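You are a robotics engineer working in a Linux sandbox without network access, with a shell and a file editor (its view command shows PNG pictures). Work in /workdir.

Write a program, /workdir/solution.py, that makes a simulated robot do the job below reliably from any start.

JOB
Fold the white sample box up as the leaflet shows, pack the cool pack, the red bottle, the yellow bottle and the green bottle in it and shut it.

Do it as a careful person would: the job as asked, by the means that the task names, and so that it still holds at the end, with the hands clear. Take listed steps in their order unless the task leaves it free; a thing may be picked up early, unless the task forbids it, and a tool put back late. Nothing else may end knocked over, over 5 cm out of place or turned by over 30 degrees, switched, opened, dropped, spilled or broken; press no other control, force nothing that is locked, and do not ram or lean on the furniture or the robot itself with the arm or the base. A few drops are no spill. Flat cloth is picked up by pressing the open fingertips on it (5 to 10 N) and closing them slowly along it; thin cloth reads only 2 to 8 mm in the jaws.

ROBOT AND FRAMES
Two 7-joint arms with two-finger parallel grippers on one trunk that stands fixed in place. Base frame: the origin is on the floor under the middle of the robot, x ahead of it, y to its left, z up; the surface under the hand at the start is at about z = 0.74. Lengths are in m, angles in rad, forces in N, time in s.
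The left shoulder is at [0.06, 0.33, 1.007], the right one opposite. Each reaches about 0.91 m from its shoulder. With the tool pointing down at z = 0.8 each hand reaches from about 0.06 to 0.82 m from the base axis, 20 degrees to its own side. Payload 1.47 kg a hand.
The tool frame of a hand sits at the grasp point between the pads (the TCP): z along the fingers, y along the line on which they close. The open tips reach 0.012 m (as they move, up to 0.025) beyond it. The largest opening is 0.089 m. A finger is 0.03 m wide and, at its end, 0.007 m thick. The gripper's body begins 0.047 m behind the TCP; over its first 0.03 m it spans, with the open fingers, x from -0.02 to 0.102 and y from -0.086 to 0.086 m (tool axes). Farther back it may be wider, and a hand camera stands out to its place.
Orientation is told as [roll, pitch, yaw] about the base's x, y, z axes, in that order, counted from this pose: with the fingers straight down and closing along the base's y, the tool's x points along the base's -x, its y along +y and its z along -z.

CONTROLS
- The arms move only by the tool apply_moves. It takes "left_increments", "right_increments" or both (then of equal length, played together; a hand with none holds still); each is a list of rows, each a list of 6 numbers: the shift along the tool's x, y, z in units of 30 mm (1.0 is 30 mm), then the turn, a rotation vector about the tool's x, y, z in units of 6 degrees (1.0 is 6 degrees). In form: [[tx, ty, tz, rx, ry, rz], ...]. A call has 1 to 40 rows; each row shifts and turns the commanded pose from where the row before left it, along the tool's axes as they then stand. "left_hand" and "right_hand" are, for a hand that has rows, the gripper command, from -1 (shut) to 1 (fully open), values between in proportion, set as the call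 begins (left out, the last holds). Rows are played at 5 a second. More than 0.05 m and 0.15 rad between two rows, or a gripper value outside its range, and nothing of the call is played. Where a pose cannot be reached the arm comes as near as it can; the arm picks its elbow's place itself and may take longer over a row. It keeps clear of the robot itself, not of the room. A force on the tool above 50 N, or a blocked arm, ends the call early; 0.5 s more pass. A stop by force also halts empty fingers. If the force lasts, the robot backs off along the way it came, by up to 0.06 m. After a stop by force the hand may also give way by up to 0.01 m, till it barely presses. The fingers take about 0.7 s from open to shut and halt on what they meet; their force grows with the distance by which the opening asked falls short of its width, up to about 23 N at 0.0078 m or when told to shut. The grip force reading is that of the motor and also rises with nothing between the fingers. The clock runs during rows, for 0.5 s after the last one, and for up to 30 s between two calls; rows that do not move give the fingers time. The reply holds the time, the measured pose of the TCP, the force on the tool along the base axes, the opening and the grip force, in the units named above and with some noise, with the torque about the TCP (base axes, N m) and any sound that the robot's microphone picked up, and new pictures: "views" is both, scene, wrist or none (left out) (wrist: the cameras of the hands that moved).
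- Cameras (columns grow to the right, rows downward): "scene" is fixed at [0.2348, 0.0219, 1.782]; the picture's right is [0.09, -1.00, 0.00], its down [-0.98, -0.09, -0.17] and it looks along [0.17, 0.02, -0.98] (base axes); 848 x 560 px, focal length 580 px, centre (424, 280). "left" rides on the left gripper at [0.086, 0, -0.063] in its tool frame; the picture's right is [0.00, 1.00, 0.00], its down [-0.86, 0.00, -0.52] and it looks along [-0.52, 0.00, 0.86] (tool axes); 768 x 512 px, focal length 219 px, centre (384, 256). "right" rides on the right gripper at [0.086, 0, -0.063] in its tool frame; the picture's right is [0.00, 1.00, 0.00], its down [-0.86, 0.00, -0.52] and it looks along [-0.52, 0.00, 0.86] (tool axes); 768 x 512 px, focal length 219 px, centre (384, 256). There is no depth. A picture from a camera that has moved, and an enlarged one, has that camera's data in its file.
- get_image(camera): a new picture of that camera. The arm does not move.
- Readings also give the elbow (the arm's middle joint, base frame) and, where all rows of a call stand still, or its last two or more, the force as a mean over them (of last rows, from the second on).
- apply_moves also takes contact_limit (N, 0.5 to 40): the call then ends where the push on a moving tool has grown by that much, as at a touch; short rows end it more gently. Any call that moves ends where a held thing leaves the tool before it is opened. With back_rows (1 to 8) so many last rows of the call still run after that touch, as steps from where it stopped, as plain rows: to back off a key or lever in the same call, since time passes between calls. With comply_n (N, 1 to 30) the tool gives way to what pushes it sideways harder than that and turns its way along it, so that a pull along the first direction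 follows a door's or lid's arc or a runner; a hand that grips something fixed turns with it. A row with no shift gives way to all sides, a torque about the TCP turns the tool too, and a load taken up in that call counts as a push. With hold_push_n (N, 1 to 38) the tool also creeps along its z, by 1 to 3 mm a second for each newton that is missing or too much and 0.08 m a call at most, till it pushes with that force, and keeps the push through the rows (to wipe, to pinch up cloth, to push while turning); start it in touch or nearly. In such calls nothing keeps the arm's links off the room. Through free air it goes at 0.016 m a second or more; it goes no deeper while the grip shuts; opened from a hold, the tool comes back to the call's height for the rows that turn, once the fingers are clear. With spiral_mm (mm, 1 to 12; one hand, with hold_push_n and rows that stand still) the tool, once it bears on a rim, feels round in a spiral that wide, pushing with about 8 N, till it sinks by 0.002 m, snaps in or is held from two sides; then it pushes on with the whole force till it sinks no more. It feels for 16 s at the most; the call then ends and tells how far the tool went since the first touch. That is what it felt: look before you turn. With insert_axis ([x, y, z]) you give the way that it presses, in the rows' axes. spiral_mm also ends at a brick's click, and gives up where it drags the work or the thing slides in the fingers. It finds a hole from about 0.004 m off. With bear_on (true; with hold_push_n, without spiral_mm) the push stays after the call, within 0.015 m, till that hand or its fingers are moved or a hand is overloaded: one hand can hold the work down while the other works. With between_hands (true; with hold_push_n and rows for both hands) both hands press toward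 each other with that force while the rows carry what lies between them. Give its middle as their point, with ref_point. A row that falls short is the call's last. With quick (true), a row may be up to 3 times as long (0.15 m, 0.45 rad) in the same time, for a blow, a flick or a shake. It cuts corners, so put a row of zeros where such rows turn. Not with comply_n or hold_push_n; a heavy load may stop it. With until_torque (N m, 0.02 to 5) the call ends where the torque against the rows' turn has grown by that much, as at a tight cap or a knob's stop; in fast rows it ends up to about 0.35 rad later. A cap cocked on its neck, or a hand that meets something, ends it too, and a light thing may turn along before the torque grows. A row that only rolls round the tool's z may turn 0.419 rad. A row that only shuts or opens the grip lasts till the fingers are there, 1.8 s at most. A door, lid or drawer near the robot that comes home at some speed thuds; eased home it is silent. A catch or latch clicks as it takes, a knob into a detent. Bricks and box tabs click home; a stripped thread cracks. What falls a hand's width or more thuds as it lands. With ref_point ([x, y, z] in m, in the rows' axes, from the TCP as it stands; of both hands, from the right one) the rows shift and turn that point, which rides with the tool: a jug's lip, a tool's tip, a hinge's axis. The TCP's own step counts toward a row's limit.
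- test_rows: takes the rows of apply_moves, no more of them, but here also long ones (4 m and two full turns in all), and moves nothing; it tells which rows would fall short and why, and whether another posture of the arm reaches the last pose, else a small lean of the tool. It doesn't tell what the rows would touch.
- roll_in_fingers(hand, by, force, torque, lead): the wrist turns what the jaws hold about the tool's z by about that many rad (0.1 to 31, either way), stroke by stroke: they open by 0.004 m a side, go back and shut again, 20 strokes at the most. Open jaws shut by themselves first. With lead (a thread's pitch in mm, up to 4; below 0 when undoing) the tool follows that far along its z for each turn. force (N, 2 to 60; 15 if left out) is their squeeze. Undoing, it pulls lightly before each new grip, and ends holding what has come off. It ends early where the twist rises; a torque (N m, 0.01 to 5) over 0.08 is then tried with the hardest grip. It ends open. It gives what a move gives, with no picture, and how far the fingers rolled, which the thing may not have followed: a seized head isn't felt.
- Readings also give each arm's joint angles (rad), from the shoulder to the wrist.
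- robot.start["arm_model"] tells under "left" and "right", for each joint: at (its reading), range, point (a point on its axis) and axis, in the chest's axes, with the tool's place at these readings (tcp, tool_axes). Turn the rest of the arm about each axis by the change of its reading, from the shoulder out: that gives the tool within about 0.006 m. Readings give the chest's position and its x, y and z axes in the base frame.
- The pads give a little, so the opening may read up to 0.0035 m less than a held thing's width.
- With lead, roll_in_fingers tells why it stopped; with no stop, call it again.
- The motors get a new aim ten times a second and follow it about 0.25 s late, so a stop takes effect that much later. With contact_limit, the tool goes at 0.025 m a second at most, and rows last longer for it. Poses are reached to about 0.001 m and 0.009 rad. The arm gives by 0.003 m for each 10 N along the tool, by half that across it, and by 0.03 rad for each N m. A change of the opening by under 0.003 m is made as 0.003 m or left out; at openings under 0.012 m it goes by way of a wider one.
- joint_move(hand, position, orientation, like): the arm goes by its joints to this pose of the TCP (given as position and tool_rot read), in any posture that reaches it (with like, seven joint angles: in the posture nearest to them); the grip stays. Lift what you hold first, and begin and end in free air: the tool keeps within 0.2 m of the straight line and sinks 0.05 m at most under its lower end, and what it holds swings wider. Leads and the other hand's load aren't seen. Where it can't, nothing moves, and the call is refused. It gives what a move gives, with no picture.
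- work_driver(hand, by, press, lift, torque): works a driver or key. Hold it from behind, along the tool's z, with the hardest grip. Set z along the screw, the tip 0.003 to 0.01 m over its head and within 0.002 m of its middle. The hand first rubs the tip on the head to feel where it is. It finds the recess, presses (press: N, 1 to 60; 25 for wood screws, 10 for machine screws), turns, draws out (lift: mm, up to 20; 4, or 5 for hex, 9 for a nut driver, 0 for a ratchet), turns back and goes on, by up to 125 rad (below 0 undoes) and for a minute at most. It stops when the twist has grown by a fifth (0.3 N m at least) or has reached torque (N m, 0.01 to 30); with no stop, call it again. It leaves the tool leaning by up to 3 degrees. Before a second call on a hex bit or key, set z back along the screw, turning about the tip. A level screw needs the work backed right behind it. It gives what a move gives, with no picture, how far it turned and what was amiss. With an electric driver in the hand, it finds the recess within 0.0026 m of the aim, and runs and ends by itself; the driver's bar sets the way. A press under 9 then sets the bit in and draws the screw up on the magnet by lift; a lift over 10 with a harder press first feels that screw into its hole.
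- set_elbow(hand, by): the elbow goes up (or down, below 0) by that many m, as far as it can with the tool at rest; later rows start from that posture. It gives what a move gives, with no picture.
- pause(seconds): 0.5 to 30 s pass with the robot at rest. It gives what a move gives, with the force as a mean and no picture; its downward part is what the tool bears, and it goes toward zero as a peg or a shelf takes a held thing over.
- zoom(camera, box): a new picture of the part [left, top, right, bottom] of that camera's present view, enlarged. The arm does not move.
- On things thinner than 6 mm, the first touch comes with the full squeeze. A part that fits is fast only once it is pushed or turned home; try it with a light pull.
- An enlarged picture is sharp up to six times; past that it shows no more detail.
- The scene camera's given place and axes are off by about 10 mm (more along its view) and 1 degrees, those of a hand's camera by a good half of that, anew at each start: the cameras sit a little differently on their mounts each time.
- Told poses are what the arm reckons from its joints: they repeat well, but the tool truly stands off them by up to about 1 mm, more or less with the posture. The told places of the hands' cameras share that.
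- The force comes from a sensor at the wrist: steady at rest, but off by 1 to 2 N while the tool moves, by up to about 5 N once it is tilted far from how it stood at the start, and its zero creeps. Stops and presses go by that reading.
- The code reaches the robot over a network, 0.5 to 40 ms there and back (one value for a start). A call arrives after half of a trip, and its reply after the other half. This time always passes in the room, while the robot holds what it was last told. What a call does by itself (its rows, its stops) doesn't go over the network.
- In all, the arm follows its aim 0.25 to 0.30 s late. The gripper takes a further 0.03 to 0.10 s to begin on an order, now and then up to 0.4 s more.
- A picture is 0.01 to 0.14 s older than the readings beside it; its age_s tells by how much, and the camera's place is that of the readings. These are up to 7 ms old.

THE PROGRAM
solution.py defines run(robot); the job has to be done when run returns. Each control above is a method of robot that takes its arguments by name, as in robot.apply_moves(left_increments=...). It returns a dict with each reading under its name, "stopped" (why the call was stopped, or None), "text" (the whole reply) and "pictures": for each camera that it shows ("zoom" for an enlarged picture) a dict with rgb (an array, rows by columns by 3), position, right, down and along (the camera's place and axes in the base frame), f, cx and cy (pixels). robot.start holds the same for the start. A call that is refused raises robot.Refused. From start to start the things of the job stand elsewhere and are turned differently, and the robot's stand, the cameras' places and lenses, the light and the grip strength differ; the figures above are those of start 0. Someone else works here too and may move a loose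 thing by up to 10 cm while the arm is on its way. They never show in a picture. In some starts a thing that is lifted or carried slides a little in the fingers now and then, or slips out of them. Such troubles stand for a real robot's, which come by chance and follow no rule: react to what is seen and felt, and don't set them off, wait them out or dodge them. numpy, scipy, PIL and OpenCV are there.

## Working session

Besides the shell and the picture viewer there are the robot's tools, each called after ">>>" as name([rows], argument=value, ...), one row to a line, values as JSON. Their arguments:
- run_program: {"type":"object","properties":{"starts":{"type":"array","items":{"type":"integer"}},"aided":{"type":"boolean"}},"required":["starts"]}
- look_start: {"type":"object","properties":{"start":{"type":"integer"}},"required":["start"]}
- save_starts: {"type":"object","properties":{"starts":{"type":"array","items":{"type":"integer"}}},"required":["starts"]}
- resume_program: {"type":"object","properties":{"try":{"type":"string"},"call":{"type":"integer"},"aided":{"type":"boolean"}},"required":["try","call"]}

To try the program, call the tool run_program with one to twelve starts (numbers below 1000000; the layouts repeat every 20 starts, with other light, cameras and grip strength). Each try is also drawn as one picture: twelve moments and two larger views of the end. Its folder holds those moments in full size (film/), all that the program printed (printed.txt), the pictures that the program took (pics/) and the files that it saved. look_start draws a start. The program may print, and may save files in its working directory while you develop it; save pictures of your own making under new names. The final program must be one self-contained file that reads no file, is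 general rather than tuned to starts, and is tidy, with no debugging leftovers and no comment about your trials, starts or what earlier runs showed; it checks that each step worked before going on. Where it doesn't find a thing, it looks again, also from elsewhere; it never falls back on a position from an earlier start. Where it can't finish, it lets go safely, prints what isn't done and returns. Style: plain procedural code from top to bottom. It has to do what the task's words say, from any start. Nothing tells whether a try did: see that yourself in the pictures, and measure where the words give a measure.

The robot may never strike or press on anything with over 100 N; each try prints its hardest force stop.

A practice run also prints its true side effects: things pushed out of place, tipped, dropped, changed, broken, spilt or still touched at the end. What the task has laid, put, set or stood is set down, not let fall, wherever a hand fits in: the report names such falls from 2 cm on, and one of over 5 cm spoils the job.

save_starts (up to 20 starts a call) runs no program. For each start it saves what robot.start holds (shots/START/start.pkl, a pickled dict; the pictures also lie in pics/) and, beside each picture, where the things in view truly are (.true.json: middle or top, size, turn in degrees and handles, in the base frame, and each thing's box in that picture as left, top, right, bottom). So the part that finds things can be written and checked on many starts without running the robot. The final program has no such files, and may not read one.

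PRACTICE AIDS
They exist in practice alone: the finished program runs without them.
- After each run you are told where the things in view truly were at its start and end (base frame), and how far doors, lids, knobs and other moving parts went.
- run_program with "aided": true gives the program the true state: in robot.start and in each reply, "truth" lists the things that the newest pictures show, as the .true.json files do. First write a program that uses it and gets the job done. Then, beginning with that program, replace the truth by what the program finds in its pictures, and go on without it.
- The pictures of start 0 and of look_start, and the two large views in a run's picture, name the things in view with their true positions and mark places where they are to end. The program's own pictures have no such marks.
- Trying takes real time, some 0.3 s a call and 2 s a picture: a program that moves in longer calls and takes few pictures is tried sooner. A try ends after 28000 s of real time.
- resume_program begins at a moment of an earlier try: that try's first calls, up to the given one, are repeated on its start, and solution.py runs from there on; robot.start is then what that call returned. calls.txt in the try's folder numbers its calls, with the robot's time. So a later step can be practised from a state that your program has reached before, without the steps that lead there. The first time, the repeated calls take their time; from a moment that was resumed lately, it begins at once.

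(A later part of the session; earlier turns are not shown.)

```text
truly, at the start (base frame, m): white sample box middle [0.602, 0.259, 0.741], turned -110.0 degrees; cool pack middle [0.492, -0.124, 0.758], turned -77.0 degrees; white sample box inside top [0.604, 0.258, 0.743], turned -110.0 degrees; red bottle middle [0.408, -0.026, 0.763], turned -77.0 degrees; yellow bottle middle [0.467, -0.013, 0.763], turned -77.0 degrees; green bottle middle [0.525, 0.0, 0.763], turned -77.0 degrees; white sample board middle [0.479, -0.065, 0.744], turned -77.0 degrees; white sample box right front ear middle [0.474, 0.18, 0.741], turned to -0.0 degrees (shut 90.0, open 0.0); white sample box inner wall middle [0.471, 0.307, 0.741], turned to 0.0 degrees (shut 90.0, open 0.0); white sample box wall top middle [0.494, 0.299, 0.741], turned to -0.0 degrees (shut 90.0, open 0.0); white sample box front wall middle [0.517, 0.29, 0.741], turned to -0.0 degrees (shut 90.0, open 0.0); white sample box right side middle [0.561, 0.148, 0.741], turned to 0.0 degrees (shut 90.0, open 0.0); white sample box left front ear middle [0.556, 0.402, 0.741], turned to -0.0 degrees (shut 90.0, open 0.0); white sample box right back ear middle [0.646, 0.117, 0.741], turned to 0.0 degrees (shut 90.0, open 0.0); white sample box left side middle [0.643, 0.37, 0.741], turned to 0.0 degrees (shut 90.0, open 0.0); white sample box back wall middle [0.687, 0.228, 0.741], turned to -0.0 degrees (shut 90.0, open 0.0)
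truly, at the end (base frame, m): white sample box middle [0.449, 0.227, 0.741], turned -93.0 degrees; cool pack middle [0.455, 0.281, 0.753], turned -93.0 degrees; white sample box inside top [0.451, 0.227, 0.743], turned -93.0 degrees; red bottle middle [0.451, 0.238, 0.758], turned -3.0 degrees; yellow bottle middle [0.449, 0.203, 0.758], turned -3.0 degrees; green bottle middle [0.448, 0.17, 0.758], turned -3.0 degrees; white sample box right lid wing middle [0.59, 0.119, 0.821], turned to 52.8 degrees (shut 90.0, open 0.0); white sample box left lid wing middle [0.6, 0.323, 0.82], turned to 48.7 degrees (shut 90.0, open 0.0); white sample box left side middle [0.453, 0.324, 0.763], turned to 88.8 degrees (shut 90.0, open 0.0); white sample box right side middle [0.445, 0.13, 0.763], turned to 88.8 degrees (shut 90.0, open 0.0); white sample box right back ear middle [0.511, 0.152, 0.763], turned to 89.6 degrees (shut 90.0, open 0.0); white sample box left back ear middle [0.518, 0.297, 0.763], turned to 89.9 degrees (shut 90.0, open 0.0); white sample box left front ear middle [0.386, 0.3, 0.764], turned to 89.5 degrees (shut 90.0, open 0.0); white sample box right front ear middle [0.38, 0.161, 0.764], turned to 89.5 degrees (shut 90.0, open 0.0); white sample box wall top middle [0.383, 0.23, 0.785], turned to 84.6 degrees (shut 90.0, open 0.0); white sample box lid middle [0.601, 0.22, 0.809], turned to 0.1 degrees (shut 90.0, open 0.0)
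truly, parts that move: white sample box right front ear turns from 90 (shut) to 0 (open) degrees: -0 at the start, -10.1 to 166.4 on the way, 89.5 at the end; white sample box inner wall turns from 90 (shut) to 0 (open) degrees: 0 at the start, 0 to 108.7 on the way, 94.4 at the end; white sample box wall top turns from 90 (shut) to 0 (open) degrees: -0 at the start, -0 to 98.5 on the way, 84.6 at the end; white sample box front wall turns from 90 (shut) to 0 (open) degrees: -0 at the start, -0 to 91.5 on the way, 89.3 at the end; white sample box right side turns from 90 (shut) to 0 (open) degrees: 0 at the start, 0 to 139.7 on the way, 88.8 at the end; white sample box left front ear turns from 90 (shut) to 0 (open) degrees: -0 at the start, -16.5 to 168.9 on the way, 89.5 at the end; white sample box right back ear turns from 90 (shut) to 0 (open) degrees: 0 at the start, -10.1 to 172 on the way, 89.6 at the end; white sample box left side turns from 90 (shut) to 0 (open) degrees: 0 at the start, 0 to 142.5 on the way, 88.8 at the end
FAILED in shut 388 <run_path>.Trouble: the box does not stay in sight

start 16: the program ran to its end; ended at 401 s after 209 calls; force stops 0; side effects: lab box front is still touched; lab box roll is still touched; lab box inner is still touched; lab box right side is still touched; picture: runs/067_start16/film.png
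truly, at the start (base frame, m): white sample box middle [0.554, 0.208, 0.741], turned -11.0 degrees; cool pack middle [0.429, -0.19, 0.758], turned -136.0 degrees; white sample box inside top [0.554, 0.21, 0.743], turned -11.0 degrees; red bottle middle [0.47, -0.068, 0.763], turned -136.0 degrees; yellow bottle middle [0.512, -0.111, 0.763], turned -136.0 degrees; green bottle middle [0.553, -0.155, 0.763], turned -136.0 degrees; white sample board middle [0.473, -0.148, 0.744], turned -136.0 degrees; white sample box left side middle [0.438, 0.232, 0.741], turned to 0.0 degrees (shut 90.0, open 0.0); white sample box left front ear middle [0.42, 0.141, 0.741], turned to -0.0 degrees (shut 90.0, open 0.0); white sample box left back ear middle [0.456, 0.32, 0.741], turned to 0.0 degrees (shut 90.0, open 0.0); box leaflet middle [0.864, -0.092, 0.873], turned -90.0 degrees; white sample box front wall middle [0.536, 0.119, 0.741], turned to -0.0 degrees (shut 90.0, open 0.0); white sample box back wall middle [0.572, 0.297, 0.741], turned to -0.0 degrees (shut 90.0, open 0.0); white sample box wall top middle [0.531, 0.095, 0.741], turned to -0.0 degrees (shut 90.0, open 0.0); white sample box left lid wing middle [0.484, 0.405, 0.741], turned to 0.0 degrees (shut 90.0, open 0.0); white sample box inner wall middle [0.526, 0.071, 0.741], turned to 0.0 degrees (shut 90.0, open 0.0)
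truly, at the end (base frame, m): white sample box middle [0.474, 0.236, 0.744], turned -60.0 degrees; cool pack middle [0.429, -0.19, 0.758], turned -136.0 degrees; white sample box inside top [0.476, 0.237, 0.746], turned -60.0 degrees; red bottle middle [0.47, -0.068, 0.763], turned -136.0 degrees; yellow bottle middle [0.512, -0.111, 0.763], turned -136.0 degrees; green bottle middle [0.553, -0.155, 0.763], turned -136.0 degrees; white sample box right side middle [0.521, 0.152, 0.766], turned to 89.9 degrees (shut 90.0, open 0.0); white sample box left front ear middle [0.367, 0.27, 0.772], turned to 69.2 degrees (shut 90.0, open 0.0); white sample box wall top middle [0.386, 0.186, 0.773], turned to 54.7 degrees (shut 90.0, open 0.0); white sample box front wall middle [0.4, 0.193, 0.756], turned to 42.2 degrees (shut 90.0, open 0.0); white sample box right front ear middle [0.45, 0.142, 0.764], turned to 87.2 degrees (shut 90.0, open 0.0); white sample box inner wall middle [0.388, 0.187, 0.798], turned to 0.3 degrees (shut 90.0, open 0.0); white sample box left side middle [0.421, 0.328, 0.763], turned to 63.9 degrees (shut 90.0, open 0.0); white sample box right back ear middle [0.6, 0.196, 0.769], turned to -0.8 degrees (shut 90.0, open 0.0); white sample box back wall middle [0.553, 0.281, 0.747], turned to -0.7 degrees (shut 90.0, open 0.0); white sample box right lid wing middle [0.683, 0.23, 0.749], turned to -0.0 degrees (shut 90.0, open 0.0)
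truly, parts that move: white sample box left side turns from 90 (shut) to 0 (open) degrees: 0 at the start, 0 to 143 on the way, 63.9 at the end; white sample box left front ear turns from 90 (shut) to 0 (open) degrees: -0 at the start, -18.1 to 170.5 on the way, 69.2 at the end; white sample box left back ear turns from 90 (shut) to 0 (open) degrees: 0 at the start, -18 to 0 on the way, -4.8 at the end; white sample box front wall turns from 90 (shut) to 0 (open) degrees: -0 at the start, -0 to 91.6 on the way, 42.2 at the end; white sample box back wall turns from 90 (shut) to 0 (open) degrees: -0 at the start, -0.7 to 5.2 on the way, -0.7 at the end; white sample box wall top turns from 90 (shut) to 0 (open) degrees: -0 at the start, -0 to 95.6 on the way, 54.7 at the end; white sample box left lid wing turns from 90 (shut) to 0 (open) degrees: 0 at the start, 0 to 1.1 on the way, 1.1 at the end; white sample box inner wall turns from 90 (shut) to 0 (open) degrees: 0 at the start, -6.1 to 12.4 on the way, 0.3 at the end
FAILED in front 207 <run_path>.Trouble: the front wall does not close up

start 17: the program ran to its end; ended at 681 s after 354 calls; force stops 0; side effects: none; picture: runs/067_start17/film.png
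truly, at the start (base frame, m): white sample box middle [0.502, 0.218, 0.741], turned -125.0 degrees; cool pack middle [0.529, -0.137, 0.758], turned 82.0 degrees; white sample box inside top [0.503, 0.217, 0.743], turned -125.0 degrees; red bottle middle [0.572, -0.258, 0.763], turned 82.0 degrees; yellow bottle middle [0.513, -0.249, 0.763], turned 82.0 degrees; green bottle middle [0.453, -0.24, 0.763], turned 82.0 degrees; white sample box right side middle [0.435, 0.121, 0.741], turned to 0.0 degrees (shut 90.0, open 0.0); white sample box right back ear middle [0.509, 0.07, 0.741], turned to 0.0 degrees (shut 90.0, open 0.0); white sample box right front ear middle [0.358, 0.174, 0.741], turned to -0.0 degrees (shut 90.0, open 0.0); white sample box back wall middle [0.577, 0.167, 0.741], turned to -0.0 degrees (shut 90.0, open 0.0); white sample board middle [0.52, -0.196, 0.744], turned 82.0 degrees; white sample box front wall middle [0.427, 0.27, 0.741], turned to -0.0 degrees (shut 90.0, open 0.0); white sample box right lid wing middle [0.588, 0.028, 0.741], turned to 0.0 degrees (shut 90.0, open 0.0); white sample box wall top middle [0.407, 0.284, 0.741], turned to -0.0 degrees (shut 90.0, open 0.0); white sample box lid middle [0.647, 0.118, 0.741], turned to 0.0 degrees (shut 90.0, open 0.0); white sample box inner wall middle [0.387, 0.298, 0.741], turned to 0.0 degrees (shut 90.0, open 0.0)
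truly, at the end (base frame, m): white sample box inside top [0.415, 0.223, 0.743], turned -91.0 degrees; white sample box right lid wing middle [0.415, 0.13, 0.769], turned to 87.2 degrees (shut 90.0, open 0.0); white sample box left lid wing middle [0.42, 0.316, 0.769], turned to 87.2 degrees (shut 90.0, open 0.0); white sample box right side middle [0.411, 0.126, 0.763], turned to 89.1 degrees (shut 90.0, open 0.0); white sample box left side middle [0.416, 0.32, 0.763], turned to 88.9 degrees (shut 90.0, open 0.0); white sample box lid middle [0.42, 0.223, 0.785], turned to 92.1 degrees (shut 90.0, open 0.0); white sample box left front ear middle [0.349, 0.295, 0.763], turned to 89.5 degrees (shut 90.0, open 0.0); white sample box wall top middle [0.347, 0.225, 0.785], turned to 86.6 degrees (shut 90.0, open 0.0); white sample box back wall middle [0.483, 0.222, 0.763], turned to 86.9 degrees (shut 90.0, open 0.0); white sample box lid flap middle [0.356, 0.225, 0.769], turned to 87.1 degrees (shut 90.0, open 0.0); white sample box inner wall middle [0.351, 0.225, 0.764], turned to 92.4 degrees (shut 90.0, open 0.0); white sample box front wall middle [0.344, 0.225, 0.763], turned to 89.3 degrees (shut 90.0, open 0.0); white sample board middle [0.52, -0.196, 0.744], turned 82.0 degrees
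truly, parts that move: white sample box right side turns from 90 (shut) to 0 (open) degrees: 0 at the start, 0 to 140.2 on the way, 89.1 at the end; white sample box right back ear turns from 90 (shut) to 0 (open) degrees: 0 at the start, -11.2 to 172 on the way, 90.1 at the end; white sample box right front ear turns from 90 (shut) to 0 (open) degrees: -0 at the start, -11.2 to 168.9 on the way, 89.5 at the end; white sample box back wall turns from 90 (shut) to 0 (open) degrees: -0 at the start, -0.8 to 90.6 on the way, 86.9 at the end; white sample box front wall turns from 90 (shut) to 0 (open) degrees: -0 at the start, -0 to 91.7 on the way, 89.3 at the end; white sample box right lid wing turns from 90 (shut) to 0 (open) degrees: 0 at the start, 0 to 105.3 on the way, 87.2 at the end; white sample box wall top turns from 90 (shut) to 0 (open) degrees: -0 at the start, -0 to 97.9 on the way, 86.6 at the end; white sample box lid turns from 90 (shut) to 0 (open) degrees: 0 at the start, 0 to 92.1 on the way, 92.1 at the end

start 18: the program ran to its end; ended at 711 s after 382 calls; force stops 0; side effects: none; picture: runs/067_start18/film.png
truly, at the start (base frame, m): white sample box middle [0.363, 0.334, 0.741], turned -66.0 degrees; cool pack middle [0.506, -0.062, 0.758], turned -34.0 degrees; white sample box inside top [0.365, 0.335, 0.743], turned -66.0 degrees; red bottle middle [0.379, -0.049, 0.763], turned -34.0 degrees; yellow bottle middle [0.412, 0.001, 0.763], turned -34.0 degrees; green bottle middle [0.446, 0.051, 0.763], turned -34.0 degrees; white sample board middle [0.457, -0.029, 0.744], turned -34.0 degrees; white sample box left back ear middle [0.398, 0.478, 0.741], turned to 0.0 degrees (shut 90.0, open 0.0);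 white sample box left lid wing middle [0.484, 0.505, 0.741], turned to 0.0 degrees (shut 90.0, open 0.0); white sample box back wall middle [0.446, 0.371, 0.741], turned to -0.0 degrees (shut 90.0, open 0.0); white sample box lid middle [0.525, 0.405, 0.741], turned to 0.0 degrees (shut 90.0, open 0.0); white sample box left side middle [0.316, 0.443, 0.741], turned to 0.0 degrees (shut 90.0, open 0.0); white sample box right front ear middle [0.325, 0.189, 0.741], turned to -0.0 degrees (shut 90.0, open 0.0); white sample box right side middle [0.41, 0.226, 0.741], turned to 0.0 degrees (shut 90.0, open 0.0); box leaflet middle [0.78, 0.051, 0.873], turned -103.0 degrees; white sample box lid flap middle [0.599, 0.437, 0.741], turned to 0.0 degrees (shut 90.0, open 0.0)
truly, at the end (base frame, m): white sample box inside top [0.389, 0.256, 0.743], turned -91.0 degrees; white sample box right lid wing middle [0.389, 0.163, 0.769], turned to 87.2 degrees (shut 90.0, open 0.0); white sample box left lid wing middle [0.393, 0.349, 0.769], turned to 87.2 degrees (shut 90.0, open 0.0); white sample box right side middle [0.385, 0.159, 0.763], turned to 89.0 degrees (shut 90.0, open 0.0); white sample box left side middle [0.389, 0.353, 0.763], turned to 88.9 degrees (shut 90.0, open 0.0); white sample box lid middle [0.394, 0.256, 0.785], turned to 92.2 degrees (shut 90.0, open 0.0); white sample box wall top middle [0.321, 0.257, 0.785], turned to 86.2 degrees (shut 90.0, open 0.0); white sample box back wall middle [0.457, 0.254, 0.763], turned to 87.0 degrees (shut 90.0, open 0.0); white sample box lid flap middle [0.329, 0.257, 0.769], turned to 87.1 degrees (shut 90.0, open 0.0); white sample box inner wall middle [0.325, 0.257, 0.764], turned to 92.8 degrees (shut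 90.0, open 0.0); white sample box front wall middle [0.318, 0.257, 0.763], turned to 89.3 degrees (shut 90.0, open 0.0); white sample board middle [0.457, -0.029, 0.744], turned -34.0 degrees; box leaflet middle [0.78, 0.051, 0.873], turned -103.0 degrees
truly, parts that move: white sample box left back ear turns from 90 (shut) to 0 (open) degrees: 0 at the start, -15.3 to 172 on the way, 89.3 at the end; white sample box left lid wing turns from 90 (shut) to 0 (open) degrees: 0 at the start, -1.1 to 105.9 on the way, 87.2 at the end; white sample box back wall turns from 90 (shut) to 0 (open) degrees: -0 at the start, -0.8 to 90.6 on the way, 87 at the end; white sample box lid turns from 90 (shut) to 0 (open) degrees: 0 at the start, 0 to 92.2 on the way, 92.2 at the end; white sample box left side turns from 90 (shut) to 0 (open) degrees: 0 at the start, 0 to 142.1 on the way, 88.9 at the end; white sample box right front ear turns from 90 (shut) to 0 (open) degrees: -0 at the start, -10.8 to 168 on the way, 89.5 at the end; white sample box right side turns from 90 (shut) to 0 (open) degrees: 0 at the start, 0 to 140 on the way, 89 at the end; white sample box lid flap turns from 90 (shut) to 0 (open) degrees: 0 at the start, -0.5 to 108 on the way, 87.1 at the end

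start 19: the program ran to its end; ended at 734 s after 390 calls; force stops 0; side effects: none; picture: runs/067_start19/film.png
truly, at the start (base frame, m): white sample box middle [0.584, 0.316, 0.741], turned -55.0 degrees; cool pack middle [0.669, -0.091, 0.758], turned 2.0 degrees; white sample box inside top [0.585, 0.317, 0.743], turned -55.0 degrees; red bottle middle [0.558, -0.155, 0.763], turned 2.0 degrees; yellow bottle middle [0.556, -0.095, 0.763], turned 2.0 degrees; green bottle middle [0.554, -0.035, 0.763], turned 2.0 degrees; white sample board middle [0.609, -0.093, 0.744], turned 2.0 degrees; white sample box inner wall middle [0.468, 0.236, 0.741], turned to 0.0 degrees (shut 90.0, open 0.0); white sample box left front ear middle [0.44, 0.36, 0.741], turned to -0.0 degrees (shut 90.0, open 0.0); white sample box wall top middle [0.489, 0.25, 0.741], turned to -0.0 degrees (shut 90.0, open 0.0); white sample box front wall middle [0.509, 0.265, 0.741], turned to -0.0 degrees (shut 90.0, open 0.0); white sample box left side middle [0.516, 0.413, 0.741], turned to 0.0 degrees (shut 90.0, open 0.0); white sample box right front ear middle [0.575, 0.166, 0.741], turned to -0.0 degrees (shut 90.0, open 0.0); white sample box right side middle [0.651, 0.219, 0.741], turned to 0.0 degrees (shut 90.0, open 0.0); white sample box left back ear middle [0.59, 0.464, 0.741], turned to 0.0 degrees (shut 90.0, open 0.0)
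truly, at the end (base frame, m): white sample box inside top [0.451, 0.218, 0.743], turned -92.0 degrees; white sample box left lid wing middle [0.457, 0.31, 0.77], turned to 87.2 degrees (shut 90.0, open 0.0); white sample box right lid wing middle [0.45, 0.125, 0.77], turned to 87.2 degrees (shut 90.0, open 0.0); white sample box left side middle [0.453, 0.315, 0.763], turned to 88.9 degrees (shut 90.0, open 0.0); white sample box right side middle [0.445, 0.121, 0.763], turned to 88.9 degrees (shut 90.0, open 0.0); white sample box lid middle [0.456, 0.217, 0.786], turned to 91.9 degrees (shut 90.0, open 0.0); white sample box left front ear middle [0.386, 0.29, 0.763], turned to 89.5 degrees (shut 90.0, open 0.0); white sample box wall top middle [0.383, 0.22, 0.785], turned to 83.0 degrees (shut 90.0, open 0.0); white sample box back wall middle [0.519, 0.215, 0.763], turned to 86.9 degrees (shut 90.0, open 0.0); white sample box lid flap middle [0.391, 0.22, 0.77], turned to 87.3 degrees (shut 90.0, open 0.0); white sample box inner wall middle [0.387, 0.22, 0.764], turned to 96.0 degrees (shut 90.0, open 0.0); white sample box front wall middle [0.38, 0.22, 0.763], turned to 89.3 degrees (shut 90.0, open 0.0); white sample board middle [0.609, -0.093, 0.744], turned 2.0 degrees
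truly, parts that move: white sample box inner wall turns from 90 (shut) to 0 (open) degrees: 0 at the start, 0 to 109.6 on the way, 96 at the end; white sample box left front ear turns from 90 (shut) to 0 (open) degrees: -0 at the start, -19.8 to 169.3 on the way, 89.5 at the end; white sample box wall top turns from 90 (shut) to 0 (open) degrees: -0 at the start, -0 to 97.6 on the way, 83 at the end; white sample box front wall turns from 90 (shut) to 0 (open) degrees: -0 at the start, -0 to 91.6 on the way, 89.3 at the end; white sample box left side turns from 90 (shut) to 0 (open) degrees: 0 at the start, 0 to 143.9 on the way, 88.9 at the end; white sample box right front ear turns from 90 (shut) to 0 (open) degrees: -0 at the start, -8.4 to 166.1 on the way, 89.5 at the end; white sample box right side turns from 90 (shut) to 0 (open) degrees: 0 at the start, 0 to 138.9 on the way, 88.9 at the end; white sample box left back ear turns from 90 (shut) to 0 (open) degrees: 0 at the start, -19.8 to 172 on the way, 89.4 at the end

start 0: the program ran to its end; ended at 713 s after 375 calls; force stops 0; side effects: none; picture: runs/067_start0/film.png
truly, at the start (base frame, m): white sample box middle [0.364, 0.216, 0.741], turned -48.0 degrees; cool pack middle [0.483, -0.037, 0.758], turned 62.0 degrees; white sample box inside top [0.365, 0.217, 0.743], turned -48.0 degrees; red bottle middle [0.482, -0.166, 0.763], turned 62.0 degrees; yellow bottle middle [0.429, -0.137, 0.763], turned 62.0 degrees; green bottle middle [0.376, -0.109, 0.763], turned 62.0 degrees; white sample board middle [0.454, -0.09, 0.744], turned 62.0 degrees; white sample box back wall middle [0.431, 0.277, 0.741], turned to -0.0 degrees (shut 90.0, open 0.0); white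 sample box right front ear middle [0.375, 0.066, 0.741], turned to -0.0 degrees (shut 90.0, open 0.0); white sample box left side middle [0.285, 0.303, 0.741], turned to 0.0 degrees (shut 90.0, open 0.0); white sample box right side middle [0.444, 0.128, 0.741], turned to 0.0 degrees (shut 90.0, open 0.0); white sample box left back ear middle [0.352, 0.363, 0.741], turned to 0.0 degrees (shut 90.0, open 0.0); white sample box right back ear middle [0.51, 0.189, 0.741], turned to 0.0 degrees (shut 90.0, open 0.0); white sample box front wall middle [0.297, 0.155, 0.741], turned to -0.0 degrees (shut 90.0, open 0.0); white sample box lid middle [0.495, 0.334, 0.741], turned to 0.0 degrees (shut 90.0, open 0.0); white sample box wall top middle [0.278, 0.138, 0.741], turned to -0.0 degrees (shut 90.0, open 0.0)
truly, at the end (base frame, m): white sample box inside top [0.408, 0.222, 0.743], turned -94.0 degrees; white sample box right lid wing middle [0.404, 0.129, 0.77], turned to 87.2 degrees (shut 90.0, open 0.0); white sample box left lid wing middle [0.417, 0.314, 0.77], turned to 87.2 degrees (shut 90.0, open 0.0); white sample box right side middle [0.399, 0.125, 0.763], turned to 88.9 degrees (shut 90.0, open 0.0); white sample box left side middle [0.413, 0.318, 0.763], turned to 88.9 degrees (shut 90.0, open 0.0); white sample box lid middle [0.413, 0.221, 0.786], turned to 91.9 degrees (shut 90.0, open 0.0); white sample box left front ear middle [0.345, 0.296, 0.763], turned to 89.5 degrees (shut 90.0, open 0.0); white sample box wall top middle [0.34, 0.227, 0.785], turned to 84.6 degrees (shut 90.0, open 0.0); white sample box back wall middle [0.476, 0.217, 0.763], turned to 86.9 degrees (shut 90.0, open 0.0); white sample box lid flap middle [0.349, 0.226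, 0.77], turned to 87.3 degrees (shut 90.0, open 0.0); white sample box inner wall middle [0.344, 0.226, 0.764], turned to 94.4 degrees (shut 90.0, open 0.0); white sample box front wall middle [0.337, 0.227, 0.763], turned to 89.3 degrees (shut 90.0, open 0.0); white sample board middle [0.454, -0.09, 0.744], turned 62.0 degrees; box leaflet middle [0.819, -0.058, 0.873], turned -94.0 degrees
truly, parts that move: white sample box back wall turns from 90 (shut) to 0 (open) degrees: -0 at the start, -0.4 to 90.6 on the way, 86.9 at the end; white sample box right front ear turns from 90 (shut) to 0 (open) degrees: -0 at the start, -10.6 to 166.1 on the way, 89.5 at the end; white sample box left side turns from 90 (shut) to 0 (open) degrees: 0 at the start, 0 to 142.6 on the way, 88.9 at the end; white sample box right side turns from 90 (shut) to 0 (open) degrees: 0 at the start, 0 to 140 on the way, 88.9 at the end; white sample box left back ear turns from 90 (shut) to 0 (open) degrees: 0 at the start, -16.7 to 172 on the way, 89.4 at the end; white sample box right back ear turns from 90 (shut) to 0 (open) degrees: 0 at the start, -10.6 to 172 on the way, 89.4 at the end; white sample box front wall turns from 90 (shut) to 0 (open) degrees: -0 at the start, -0 to 91.7 on the way, 89.3 at the end; white sample box lid turns from 90 (shut) to 0 (open) degrees: 0 at the start, 0 to 91.9 on the way, 91.9 at the end

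start 3: the program ran to its end; ended at 749 s after 389 calls; force stops 0; side effects: none; picture: runs/067_start3/film.png
truly, at the start (base frame, m): white sample box middle [0.623, 0.116, 0.741], turned -30.0 degrees; cool pack middle [0.543, -0.148, 0.758], turned -6.0 degrees; white sample box inside top [0.624, 0.118, 0.743], turned -30.0 degrees; red bottle middle [0.423, -0.196, 0.763], turned -6.0 degrees; yellow bottle middle [0.43, -0.136, 0.763], turned -6.0 degrees; green bottle middle [0.436, -0.076, 0.763], turned -6.0 degrees; white sample box left back ear middle [0.566, 0.253, 0.741], turned to 0.0 degrees (shut 90.0, open 0.0); white sample box left side middle [0.521, 0.176, 0.741], turned to 0.0 degrees (shut 90.0, open 0.0); white sample box left lid wing middle [0.619, 0.325, 0.741], turned to 0.0 degrees (shut 90.0, open 0.0); white sample board middle [0.483, -0.142, 0.744], turned -6.0 degrees; white sample box back wall middle [0.668, 0.195, 0.741], turned to -0.0 degrees (shut 90.0, open 0.0); white sample box lid middle [0.711, 0.269, 0.741], turned to 0.0 degrees (shut 90.0, open 0.0); white sample box left front ear middle [0.474, 0.095, 0.741], turned to -0.0 degrees (shut 90.0, open 0.0); white sample box lid flap middle [0.752, 0.339, 0.741], turned to 0.0 degrees (shut 90.0, open 0.0); white sample box front wall middle [0.577, 0.038, 0.741], turned to -0.0 degrees (shut 90.0, open 0.0); white sample box wall top middle [0.565, 0.016, 0.741], turned to -0.0 degrees (shut 90.0, open 0.0)
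truly, at the end (base frame, m): white sample box inside top [0.461, 0.22, 0.743], turned -93.0 degrees; white sample box right lid wing middle [0.459, 0.127, 0.769], turned to 87.3 degrees (shut 90.0, open 0.0); white sample box left lid wing middle [0.468, 0.312, 0.769], turned to 87.2 degrees (shut 90.0, open 0.0); white sample box right side middle [0.455, 0.123, 0.763], turned to 89.2 degrees (shut 90.0, open 0.0); white sample box left side middle [0.464, 0.316, 0.763], turned to 89.0 degrees (shut 90.0, open 0.0); white sample box lid middle [0.466, 0.219, 0.785], turned to 92.5 degrees (shut 90.0, open 0.0); white sample box left front ear middle [0.396, 0.292, 0.763], turned to 89.5 degrees (shut 90.0, open 0.0); white sample box wall top middle [0.393, 0.223, 0.785], turned to 86.5 degrees (shut 90.0, open 0.0); white sample box back wall middle [0.529, 0.216, 0.763], turned to 87.0 degrees (shut 90.0, open 0.0); white sample box lid flap middle [0.401, 0.222, 0.768], turned to 86.9 degrees (shut 90.0, open 0.0); white sample box inner wall middle [0.397, 0.222, 0.764], turned to 92.6 degrees (shut 90.0, open 0.0); white sample box front wall middle [0.39, 0.223, 0.763], turned to 89.3 degrees (shut 90.0, open 0.0); white sample board middle [0.483, -0.142, 0.744], turned -6.0 degrees; blue work t-shirt middle [0.755, 0.668, 0.784], its own corners (two of the hem, then the upper outer ends) [[0.849, 0.677, 0.745], [0.744, 0.649, 0.742], [0.835, 0.797, 0.752], [0.824, 0.608, 0.741]], the middle of its top edge [0.644, 0.7, 0.745], 12% lying open
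truly, parts that move: white sample box left back ear turns from 90 (shut) to 0 (open) degrees: 0 at the start, -14.9 to 172 on the way, 89.3 at the end; white sample box left side turns from 90 (shut) to 0 (open) degrees: 0 at the start, 0 to 142 on the way, 89 at the end; white sample box left lid wing turns from 90 (shut) to 0 (open) degrees: 0 at the start, -0.7 to 105.1 on the way, 87.2 at the end; white sample box back wall turns from 90 (shut) to 0 (open) degrees: -0 at the start, -0.4 to 90.6 on the way, 87 at the end; white sample box lid turns from 90 (shut) to 0 (open) degrees: 0 at the start, 0 to 92.5 on the way, 92.5 at the end; white sample box left front ear turns from 90 (shut) to 0 (open) degrees: -0 at the start, -14.9 to 168.8 on the way, 89.5 at the end; white sample box lid flap turns from 90 (shut) to 0 (open) degrees: 0 at the start, 0 to 107.4 on the way, 86.9 at the end; white sample box front wall turns from 90 (shut) to 0 (open) degrees: -0 at the start, -0 to 91.7 on the way, 89.3 at the end

start 4: the program ran to its end; ended at 756 s after 393 calls; force stops 0; side effects: none; picture: runs/067_start4/film.png
truly, at the start (base frame, m): white sample box middle [0.468, 0.206, 0.741], turned 98.0 degrees; cool pack middle [0.482, -0.045, 0.758], turned 44.0 degrees; white sample box inside top [0.467, 0.205, 0.743], turned 98.0 degrees; red bottle middle [0.441, -0.166, 0.763], turned 44.0 degrees; yellow bottle middle [0.4, -0.123, 0.763], turned 44.0 degrees; green bottle middle [0.358, -0.08, 0.763], turned 44.0 degrees; white sample board middle [0.438, -0.086, 0.744], turned 44.0 degrees; white sample box back wall middle [0.378, 0.194, 0.741], turned to -0.0 degrees (shut 90.0, open 0.0); white sample box left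 back ear middle [0.395, 0.077, 0.741], turned to 0.0 degrees (shut 90.0, open 0.0); white sample box right back ear middle [0.364, 0.311, 0.741], turned to 0.0 degrees (shut 90.0, open 0.0); white sample box lid middle [0.294, 0.183, 0.741], turned to 0.0 degrees (shut 90.0, open 0.0); white sample box left side middle [0.484, 0.088, 0.741], turned to 0.0 degrees (shut 90.0, open 0.0); white sample box right side middle [0.453, 0.323, 0.741], turned to 0.0 degrees (shut 90.0, open 0.0); white sample box front wall middle [0.558, 0.218, 0.741], turned to -0.0 degrees (shut 90.0, open 0.0); white sample box wall top middle [0.583, 0.221, 0.741], turned to -0.0 degrees (shut 90.0, open 0.0); white sample box left lid wing middle [0.305, 0.075, 0.741], turned to 0.0 degrees (shut 90.0, open 0.0)
truly, at the end (base frame, m): white sample box inside top [0.406, 0.241, 0.743], turned -94.0 degrees; white sample box right lid wing middle [0.403, 0.149, 0.77], turned to 87.2 degrees (shut 90.0, open 0.0); white sample box left lid wing middle [0.414, 0.334, 0.77], turned to 87.2 degrees (shut 90.0, open 0.0); white sample box right side middle [0.398, 0.145, 0.763], turned to 88.9 degrees (shut 90.0, open 0.0); white sample box left side middle [0.41, 0.338, 0.763], turned to 88.9 degrees (shut 90.0, open 0.0); white sample box lid middle [0.411, 0.241, 0.786], turned to 92.1 degrees (shut 90.0, open 0.0); white sample box left front ear middle [0.343, 0.315, 0.763], turned to 89.5 degrees (shut 90.0, open 0.0); white sample box wall top middle [0.338, 0.246, 0.785], turned to 86.3 degrees (shut 90.0, open 0.0); white sample box back wall middle [0.474, 0.237, 0.763], turned to 87.0 degrees (shut 90.0, open 0.0); white sample box lid flap middle [0.347, 0.245, 0.769], turned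 to 87.2 degrees (shut 90.0, open 0.0); white sample box inner wall middle [0.342, 0.245, 0.764], turned to 92.7 degrees (shut 90.0, open 0.0); white sample box front wall middle [0.335, 0.246, 0.763], turned to 89.3 degrees (shut 90.0, open 0.0); white sample board middle [0.438, -0.086, 0.744], turned 44.0 degrees; box leaflet middle [0.812, -0.06, 0.873], turned -71.0 degrees
truly, parts that move: white sample box back wall turns from 90 (shut) to 0 (open) degrees: -0 at the start, -0.1 to 90.6 on the way, 87 at the end; white sample box left back ear turns from 90 (shut) to 0 (open) degrees: 0 at the start, -14.5 to 172 on the way, 89.3 at the end; white sample box right back ear turns from 90 (shut) to 0 (open) degrees: 0 at the start, -8.8 to 172 on the way, 89.3 at the end; white sample box lid turns from 90 (shut) to 0 (open) degrees: 0 at the start, 0 to 92.1 on the way, 92.1 at the end; white sample box left side turns from 90 (shut) to 0 (open) degrees: 0 at the start, 0 to 141.8 on the way, 88.9 at the end; white sample box right side turns from 90 (shut) to 0 (open) degrees: 0 at the start, 0 to 139.1 on the way, 88.9 at the end; white sample box front wall turns from 90 (shut) to 0 (open) degrees: -0 at the start, -0 to 91.7 on the way, 89.3 at the end; white sample box wall top turns from 90 (shut) to 0 (open) degrees: -0 at the start, -0 to 98.6 on the way, 86.3 at the end

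start 7: the program ran to its end; ended at 768 s after 408 calls; force stops 0; side effects: none; picture: runs/067_start7/film.png
truly, at the start (base frame, m): white sample box middle [0.482, 0.34, 0.741], turned -24.0 degrees; cool pack middle [0.41, -0.183, 0.758], turned -127.0 degrees; white sample box inside top [0.483, 0.342, 0.743], turned -24.0 degrees; red bottle middle [0.43, -0.056, 0.763], turned -127.0 degrees; yellow bottle middle [0.478, -0.092, 0.763], turned -127.0 degrees; green bottle middle [0.526, -0.128, 0.763], turned -127.0 degrees; white sample board middle [0.446, -0.135, 0.744], turned -127.0 degrees; white sample box wall top middle [0.436, 0.235, 0.741], turned to -0.0 degrees (shut 90.0, open 0.0); white sample box inner wall middle [0.426, 0.212, 0.741], turned to 0.0 degrees (shut 90.0, open 0.0); white sample box front wall middle [0.446, 0.257, 0.741], turned to -0.0 degrees (shut 90.0, open 0.0); white sample box left front ear middle [0.337, 0.303, 0.741], turned to -0.0 degrees (shut 90.0, open 0.0); white sample box left side middle [0.374, 0.388, 0.741], turned to 0.0 degrees (shut 90.0, open 0.0); white sample box right front ear middle [0.553, 0.208, 0.741], turned to -0.0 degrees (shut 90.0, open 0.0); white sample box right side middle [0.59, 0.292, 0.741], turned to 0.0 degrees (shut 90.0, open 0.0); white sample box back wall middle [0.519, 0.423, 0.741], turned to -0.0 degrees (shut 90.0, open 0.0); white sample box left back ear middle [0.411, 0.471, 0.741], turned to 0.0 degrees (shut 90.0, open 0.0)
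truly, at the end (base frame, m): white sample box middle [0.34, 0.224, 0.741], turned -93.0 degrees; white sample box inside top [0.342, 0.223, 0.743], turned -93.0 degrees; white sample box left lid wing middle [0.349, 0.316, 0.769], turned to 87.2 degrees (shut 90.0, open 0.0); white sample box right lid wing middle [0.34, 0.131, 0.769], turned to 87.3 degrees (shut 90.0, open 0.0); white sample box left side middle [0.345, 0.32, 0.763], turned to 88.9 degrees (shut 90.0, open 0.0); white sample box right side middle [0.336, 0.127, 0.763], turned to 89.2 degrees (shut 90.0, open 0.0); white sample box left back ear middle [0.409, 0.293, 0.763], turned to 89.3 degrees (shut 90.0, open 0.0); white sample box right back ear middle [0.403, 0.148, 0.763], turned to 89.3 degrees (shut 90.0, open 0.0); white sample box lid middle [0.347, 0.223, 0.785], turned to 92.2 degrees (shut 90.0, open 0.0); white sample box wall top middle [0.274, 0.226, 0.785], turned to 87.3 degrees (shut 90.0, open 0.0); white sample box back wall middle [0.41, 0.22, 0.763], turned to 86.9 degrees (shut 90.0, open 0.0); white sample box lid flap middle [0.282, 0.226, 0.769], turned to 87.1 degrees (shut 90.0, open 0.0); white sample box inner wall middle [0.278, 0.226, 0.764], turned to 91.7 degrees (shut 90.0, open 0.0); white sample box front wall middle [0.271, 0.227, 0.763], turned to 89.3 degrees (shut 90.0, open 0.0); white sample board middle [0.446, -0.135, 0.744], turned -127.0 degrees
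truly, parts that move: white sample box wall top turns from 90 (shut) to 0 (open) degrees: -0 at the start, -0 to 97.8 on the way, 87.3 at the end; white sample box inner wall turns from 90 (shut) to 0 (open) degrees: 0 at the start, 0 to 104.5 on the way, 91.7 at the end; white sample box front wall turns from 90 (shut) to 0 (open) degrees: -0 at the start, -0 to 91.7 on the way, 89.3 at the end; white sample box left front ear turns from 90 (shut) to 0 (open) degrees: -0 at the start, -21.4 to 169.1 on the way, 89.5 at the end; white sample box left side turns from 90 (shut) to 0 (open) degrees: 0 at the start, 0 to 144.5 on the way, 88.9 at the end; white sample box right front ear turns from 90 (shut) to 0 (open) degrees: -0 at the start, -11.7 to 166 on the way, 89.5 at the end; white sample box right side turns from 90 (shut) to 0 (open) degrees: 0 at the start, 0 to 140.4 on the way, 89.2 at the end; white sample box back wall turns from 90 (shut) to 0 (open) degrees: -0 at the start, -0.2 to 90.4 on the way, 86.9 at the end
```

```bash
cd /workdir && tail -n 32 runs/067_start12/trace.txt | cut -c1-175 | grep -v '^[0-9]* *track.* right' | head -24; echo; awk '$1>=135 && $1<=200' runs/067_start16/trace.txt | cut -c1-170 | sed 's/<lock_front:[0-9]*//'
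```

```text
359 put:1526<pack_item:1556<pack:1573 | R5 tip[58.4  2.4  7.7] F[ 0.1 -0.  -0.2] g82.9
360 put:1529<pack_item:1556<pack:1573 | R4 tip[58.4  2.4 10. ] F[ 0.1  0.1 -0.2] g88.8
361 put:1530<pack_item:1556<pack:1573 | R5 tip[58.3  2.1 72. ] F[ 0.2 -0.2 -0.2] g88.8
362 travel:584<look_in:1538<pack_item:1557 | R15 tip[  0.8 -61.9 142.4] F[ 0.4 -0.5 -0.7] g88.8
364 look_in:1541<pack_item:1557<pack:1573 right true [ 0.3 -0. ] 0.2 front 89 top 85 inner 94 back 39 ls 89 lfe 90 lbe 90 rs 89 rfe 90 rbe 90
365 travel:584<hover:914<tuck_wings:1606 | L17 tip[-167.6  174.4  166.3] F[-0.2 -0.  -0.3] g30.5 | R17 tip[168.2 174.4 166.5] F[0.8 0.9 0.2] g31.9
366 track:703<stayed:728<hover:915 left true [ 0.2 -0. ] 0.2 back 39 flap 55 ls 89 lbe 90 lw 49 rs 89 rbe 90 rw 53
368 travel:584<overview:719<hover:917 | L17 tip[-115.4   30.4  170.2] F[ 0.2 -0.   0.3] g30.5 | R17 tip[114.9  29.8 170. ] F[ 0.3 -0.6 -0.6] g31.9
369 track:703<overview:720<hover:917 left true [ 0.2 -0. ] -0.2 top 85 ls 89 lfe 90 lbe 90 lw 49 rs 89 rfe 90 rbe 90 rw 53
371 travel:584<hover:914<tuck_wings:1606 | L17 tip[-168.   174.6  166. ] F[-0.3  0.  -0.1] g30.5 | R17 tip[167.6 174.5 166.2] F[1.  1.1 0.3] g31.9
372 track:703<stayed:728<hover:915 left true [0.1 0.3] 0.1 back 39 flap 55 ls 89 lbe 90 lw 49 rs 89 rbe 90 rw 53
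374 travel:584<overview:719<hover:917 | L17 tip[-114.6   30.4  170. ] F[ 0.1 -0.1  0.2] g30.5 | R17 tip[115.   30.3 170.1] F[ 0.5 -0.6 -0.7] g31.9
375 track:703<overview:720<hover:917 left true [0.1 0.2] -0.3 top 85 ls 89 lfe 90 lbe 90 lw 49 rs 89 rfe 90 rbe 90 rw 53
377 travel:584<hover:914<tuck_wings:1606 | L17 tip[-167.3  175.2  166.3] F[-0.2 -0.1 -0.1] g30.5 | R17 tip[167.7 174.2 166.6] F[0.5 1.1 0.3] g31.9
378 track:703<stayed:728<hover:915 left true [-0.1 -0.2] 0.0 back 39 flap 55 ls 89 lbe 90 lw 49 rs 89 rbe 90 rw 53
380 travel:584<overview:719<hover:917 | L17 tip[-114.5   31.   169.8] F[ 0.  -0.2  0.2] g30.5 | R17 tip[114.4  30.6 170. ] F[ 0.2 -0.5 -0.6] g31.9
381 track:703<overview:720<hover:917 left true [-0.1 -0.2] -0.3 top 85 ls 89 lfe 90 lbe 90 lw 49 rs 89 rfe 90 rbe 90 rw 53
383 travel:584<hover:914<tuck_wings:1606 | L17 tip[-167.6  174.7  166.3] F[-0.3 -0.1 -0.1] g30.5 | R17 tip[167.8 174.8 166.3] F[0.8 1.2 0.2] g31.9
384 track:703<stayed:728<hover:915 left true [0.1 0.5] 0.0 back 39 flap 55 ls 89 lbe 90 lw 49 rs 89 rbe 90 rw 53
386 travel:584<overview:719<hover:917 | L17 tip[-114.5   31.3  169.9] F[ 0.3 -0.1  0.1] g30.5 | R17 tip[113.8  30.9 170. ] F[ 0.3 -0.5 -0.5] g31.9
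387 track:703<overview:720<hover:917 left true [0.1 0.5] -0.3 top 85 ls 89 lfe 90 lbe 90 lw 49 rs 89 rfe 90 rbe 90 rw 53
389  left true [ 0.  -0.1] -0.3 top 85 ls 89 lfe 90 lbe 90 lw 49 rs 89 rfe 90 rbe 90 rw 53
390  right true [ 0.  -0.1] -0.3 top 85 ls 89 lfe 90 lbe 90 lw 49 rs 89 rfe 90 rbe 90 rw 53

135 lower:539<raise_front:1058 | R4 tip[136.5 -30.3  31.1] F[0.1 0.  0.5] g0.0
136 raise_front:1059 | R6 tip[107.4 -29.8  31.3] F[ 4.2 -0.7  1.1] g0.0
137 raise_front:1060 | R17 tip[  21.  -184.6   68.8] F[ 0.2 -0.   0.7] g0.0
138 lower:539<raise_front:1061 | R6 tip[  21.5 -178.4    7. ] F[0.1 0.  0.8] g0.0
139 raise_front:1062 | L6 tip[-97.4  15.2  26.4] F[-0.7 -0.4 -0.2] g3.1
140 raise_front:1063 | R6 tip[  21.5 -146.5    6.6] F[ 0.2 -0.8  0.7] g0.0
141 raise_front:1065 | L9 tip[-97.4  14.3   8.6] F[-1.1  2.4  3.8] g3.9 | R9 tip[  21.1 -136.6    5. ] F[ 1.1 -3.5  0. ] g0.0
142 raise_front:1067 | L6 tip[-97.7  11.7   3.1] F[-1.2  2.8 13. ] g3.9
143 raise_front:1068 | L0 tip[-97.5  11.4   2.9] F[-0.3  2.9 12.1] g4.4 | R20 tip[ 20.6 -77.2  74.2] F[-0.3 -1.8 -0. ] g0.0
144 track:703<raise_front:1072 left true [-0.4  6.2] 2.3 front 85 top 7 inner 6 ls 90 lfe 89 lbe -5 rs 72 rfe 88
145 track:703<raise_front:1072 right true [-0.4  6.2] 2.3 front 85 top 7 inner 6 ls 90 lfe 89 lbe -5 rs 72 rfe 88
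146 roll_front:1093 | L0 tip[-96.4   9.8   2.8] F[-0.2  3.1 11.6] g4.4 | R6 tip[  21.  -159.4   49.8] F[ 0.1 -0.2  0.1] g0.0
147 roll_front:1094 | L0 tip[-96.5   9.7   2.8] F[-0.3  2.4 12.4] g4.4 | R15 tip[  75.8 -171.6   39.4] F[-0.2 -0.2  0.2] g80.3
148 roll_front:1096 | L0 tip[-96.4   9.6   2.7] F[-0.2  2.4 12.3] g4.4 | R14 tip[ 81.3 -86.1  50.8] F[-1.5 -2.1  0.5] g80.3
149 roll_front:1098 | L0 tip[-96.1  11.    2.5] F[ 0.4  4.2 12.3] g6.5 | R7 tip[ 83.7 -59.5  51.7] F[ 1.1 -5.3  0.7] g80.3
150 roll_front:1099 | L0 tip[-99.9  11.3   2.9] F[-6.6  5.9 13.2] g9.6 | R11 tip[ 70.4 -21.7  44. ] F[ 7.6 -7.8  2.6] g83.2
151 roll_front:1105 | L0 tip[-100.    11.1    2.9] F[-7.2  5.3 13.9] g9.6 | R4 tip[ 67.5 -22.4  41.4] F[ 5.7 -2.   2.1] g83.7
152 roll_front:1105 | L0 tip[-99.7  10.9   2.9] F[-7.7  4.5 14.6] g9.1 | R3 tip[ 66.3 -25.   39.9] F[ 6.2 -1.5  1.8] g84.0
153 roll_front:1105 | L0 tip[-99.7  10.8   2.9] F[-7.7  4.2 14.7] g9.1 | R3 tip[ 66.  -26.1  37.9] F[ 5.5 -1.4  1.9] g84.0
154 roll_front:1105 | L0 tip[-99.7  10.7   2.9] F[-7.6  4.5 14.3] g9.1 | R3 tip[ 65.4 -25.1  34.2] F[ 6.3 -6.2  4.7] g84.0
155 roll_front:1105 | L0 tip[-99.7  10.7   2.9] F[-7.3  4.3 14.5] g9.1 | R4 tip[ 65.8 -24.4  30.6] F[ 6.  -4.1  4.6] g84.5
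156 roll_front:1105 | R10 tip[ 79.  -23.7  31.1] F[ 0.1 -1.1  2.9] g82.7 STOP
157 roll_front:1105 | L7 tip[-96.8  10.5   2.9] F[-3.9  3.2 13.9] g8.3 | R7 tip[ 91.4 -26.1  26. ] F[-4.3  0.1  7.2] g83.7
158 roll_front:1105 | L0 tip[-96.6  10.5   2.9] F[-3.4  3.1 13.8] g8.3 | R4 tip[ 89.5 -29.4  20.6] F[-5.5  0.7  9.8] g82.7
159 roll_front:1108 | L0 tip[-96.5  10.4   2.9] F[-3.1  3.2 13.4] g8.3 | R8 tip[ 96.5 -25.   12.5] F[ 0.6 -2.5  8.1] g34.1
160 lock_front:1157 | L0 tip[-96.1  10.4   3. ] F[-3.   2.7 13.9] g8.3 | R5 tip[ 95.8 -27.   84.4] F[-0.   0.1  0. ] g80.3
161 lock_front:1158 | L0 tip[-95.8  10.3   2.9] F[-2.2  1.9 14. ] g8.3 | R13 tip[ 20.  -90.6 107.5] F[-0.2 -0.1  0.2] g0.0
162 roll_front:1093 | L0 tip[-95.7  10.2   2.9] F[-2.   2.4 13.4] g8.3 | R8 tip[  19.5 -161.6   47.6] F[0.  0.  0.4] g0.0
163 roll_front:1094 | L0 tip[-95.8  10.    2.8] F[-1.7  2.  14. ] g8.1 | R15 tip[  73.8 -172.8   38.2] F[-0.3 -0.1  0.3] g80.1
164 roll_front:1096 | L0 tip[-95.6   9.9   2.8] F[-1.5  1.7 14.2] g8.1 | R14 tip[ 79.4 -86.6  49.4] F[-0.5 -0.5  0.3] g80.1
165 roll_front:1098 | L0 tip[-95.6   9.9   2.8] F[-1.3  1.8 14. ] g8.1 | R7 tip[ 81.  -60.1  50.1] F[-0.1 -0.9  1. ] g80.1
166 roll_front:1099 | L0 tip[-100.3   11.5    2.8] F[-9.4  5.7 13.3] g11.2 | R11 tip[ 69.8 -24.4  40.7] F[ 9.4 -9.9  4.3] g82.4
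167 roll_front:1105 | L0 tip[-100.3   11.4    2.8] F[-9.7  5.2 13.3] g11.2 | R4 tip[ 67.8 -24.3  39.9] F[ 9.3 -5.3  4.9] g84.0
168 roll_front:1105 | L0 tip[-100.4   11.3    2.8] F[-10.1   4.4  13.5] g11.2 | R3 tip[ 65.7 -25.3  41.8] F[ 8.2 -2.7  8. ] g86.3
169 roll_front:1105 | L0 tip[-100.5   11.2    2.8] F[-10.3   4.2  14.3] g11.2 | R3 tip[ 64.3 -25.4  43.5] F[ 8.3 -3.9 10.2] g87.9
170 roll_front:1105 | L0 tip[-100.2   11.6    2.9] F[-10.2   4.1  14.5] g11.7 | R3 tip[ 63.4 -22.   45.2] F[ 11.  -11.7  17.6] g89.7
171 roll_front:1105 | L0 tip[-100.1   12.     2.9] F[-11.5   3.   15.9] g12.0 | R4 tip[ 62.7 -18.9  47. ] F[11.6 -8.1 21.6] g89.7
172 lock_front:1157 | R5 tip[ 57.3 -26.3  85.6] F[-0.2 -0.3  0.2] g78.8 STOP
173 lock_front:1157 | L1 tip[-94.5   9.1   3.1] F[ 1.4 -0.1 13.9] g3.1 | R1 tip[ 58.4 -25.9  95.8] F[-0.3 -0.   0.2] g78.8
174 lock_front:1158 | L0 tip[-94.7   9.1   3.1] F[ 1.  -0.2 14. ] g3.1 | R13 tip[ 19.7 -90.4 109.8] F[-0.2 -0.2  0.4] g0.0
175 roll_front:1093 | L0 tip[-94.7   9.1   3. ] F[ 0.8 -0.7 14.5] g3.1 | R8 tip[  20.3 -160.5   49.7] F[-0.1 -0.3  0.3] g0.0
176 roll_front:1094 | L0 tip[-94.8   9.2   3. ] F[ 0.4 -0.6 14.8] g3.1 | R15 tip[  74.1 -172.2   40. ] F[-0.3 -0.2  0.2] g79.6
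177 roll_front:1096 | L0 tip[-94.9   9.1   3.1] F[ 0.3 -0.5 14.7] g2.9 | R14 tip[ 79.5 -86.   51.7] F[-0.5 -0.9  0.4] g79.6
178 roll_front:1098 | L0 tip[-95.    9.1   3.1] F[ 0.1 -0.4 14.7] g2.9 | R7 tip[ 80.7 -59.2  52.5] F[-1.  -0.7  1.2] g80.1
179 roll_front:1099 | L0 tip[-95.3   9.4   3. ] F[-0.6 -0.1 14.6] g3.1 | R11 tip[ 61.1 -21.6  43.6] F[ 0.5 -0.9  0.4] g80.1
180 roll_front:1105 | L0 tip[-95.4   9.4   3. ] F[-0.7 -0.  14.6] g3.1 | R4 tip[ 59.8 -24.2  40. ] F[0.8 0.4 0.1] g80.1
181 roll_front:1105 | L0 tip[-95.5   9.4   3. ] F[-0.9  0.  14.6] g3.1 | R3 tip[ 58.7 -26.8  37.4] F[0.9 0.1 0.8] g80.1
182 roll_front:1105 | L0 tip[-95.5   9.4   3.1] F[-1.  -0.  14.7] g2.9 | R3 tip[ 58.4 -28.1  35.4] F[1.1 0.3 0.2] g80.1
183 roll_front:1105 | L0 tip[-95.5   9.4   3.1] F[-0.9  0.1 14.5] g2.9 | R3 tip[ 58.7 -25.1  31.6] F[ 0.9 -0.6  0.2] g80.1
184 roll_front:1105 | L0 tip[-95.5   9.4   3.1] F[-0.9  0.  14.6] g2.9 | R4 tip[ 58.8 -25.6  26.9] F[0.8 0.2 0.5] g80.1
185 roll_front:1105 | L0 tip[-95.5   9.4   3.1] F[-1.   0.1 14.6] g2.9 | R10 tip[ 96.9 -27.9  20. ] F[-0.3 -0.2  0.3] g79.6
186 roll_front:1105 | L0 tip[-95.5   9.4   3.1] F[-0.9  0.1 14.6] g2.9 | R4 tip[ 96.7 -32.6  12.3] F[-0.2 -0.1  0.3] g79.6
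187 roll_front:1108 | L0 tip[-95.    9.4   2.9] F[ 0.7 -0.6 14.2] g3.1 | R8 tip[ 96.7 -26.3   7.3] F[-1.3 -1.   0.3] g3.1
188 lock_front:1161 | L4 tip[-94.6   8.7   3. ] F[-1.8 -0.3  1.1] g29.6
189 lock_front:1162 | L3 tip[-108.3    5.6   57.7] F[-0.6 -0.3 -0.2] g29.9
190 travel:584<squeeze_front:1125 | L15 tip[-49.8 -64.9  89.7] F[-0.5 -0.2 -0.5] g82.4
191 track:703<squeeze_front:1126 left true [1.2 1.5] -0.6 front 52 top 53 ls 74 lfe 88 lbe -5 rs 89 rfe 87
192 track:703<squeeze_front:1126 right true [1.2 1.5] -0.6 front 52 top 53 ls 74 lfe 88 lbe -5 rs 89 rfe 87
193 squeeze_front:1127 | L1 tip[-49.9 -64.9  89.7] F[-0.5 -0.1 -0.4] g82.4
194 lower:539<squeeze_front:1128 | L6 tip[-49.6 -65.3  22. ] F[-0.4 -0.3  1.3] g82.4
195 squeeze_front:1129 | L3 tip[-49.2 -68.6  11.5] F[ -1.9 -10.4   9.8] g38.5 | R0 tip[100.8 -16.9   8.1] F[ 2.2  7.4 -2.7] g3.6
196 squeeze_front:1131 | L6 tip[-48.6 -67.6  12.1] F[-11.  -15.8  28.8] g23.9 | R0 tip[102.6 -15.4   7.1] F[ 3.5 11.8 -6.3] g4.7
197 squeeze_front:1136 | L4 tip[-50.1 -68.    8.7] F[-4.3 -9.6 11.4] g31.2 | R0 tip[102.5 -16.6   8.4] F[ 3.6  8.7 -3.7] g4.7
198 squeeze_front:1131 | L6 tip[-48.4 -67.3  12.7] F[ -9.  -15.   25.7] g22.9 | R0 tip[102.9 -14.9   7.2] F[ 3.6 11.6 -6.4] g4.7
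199 squeeze_front:1136 | L4 tip[-49.7 -68.4   8.4] F[ -4.3 -10.8  11.8] g30.4 | R0 tip[102.7 -16.3   8.2] F[ 4.   9.  -3.6] g4.7
200 squeeze_front:1131 | L6 tip[-48.3 -67.4  13.1] F[ -8.7 -14.4  25.9] g22.4 | R0 tip[103.3 -15.2   7.4] F[ 3.9 11.3 -6.1] g4.7
```

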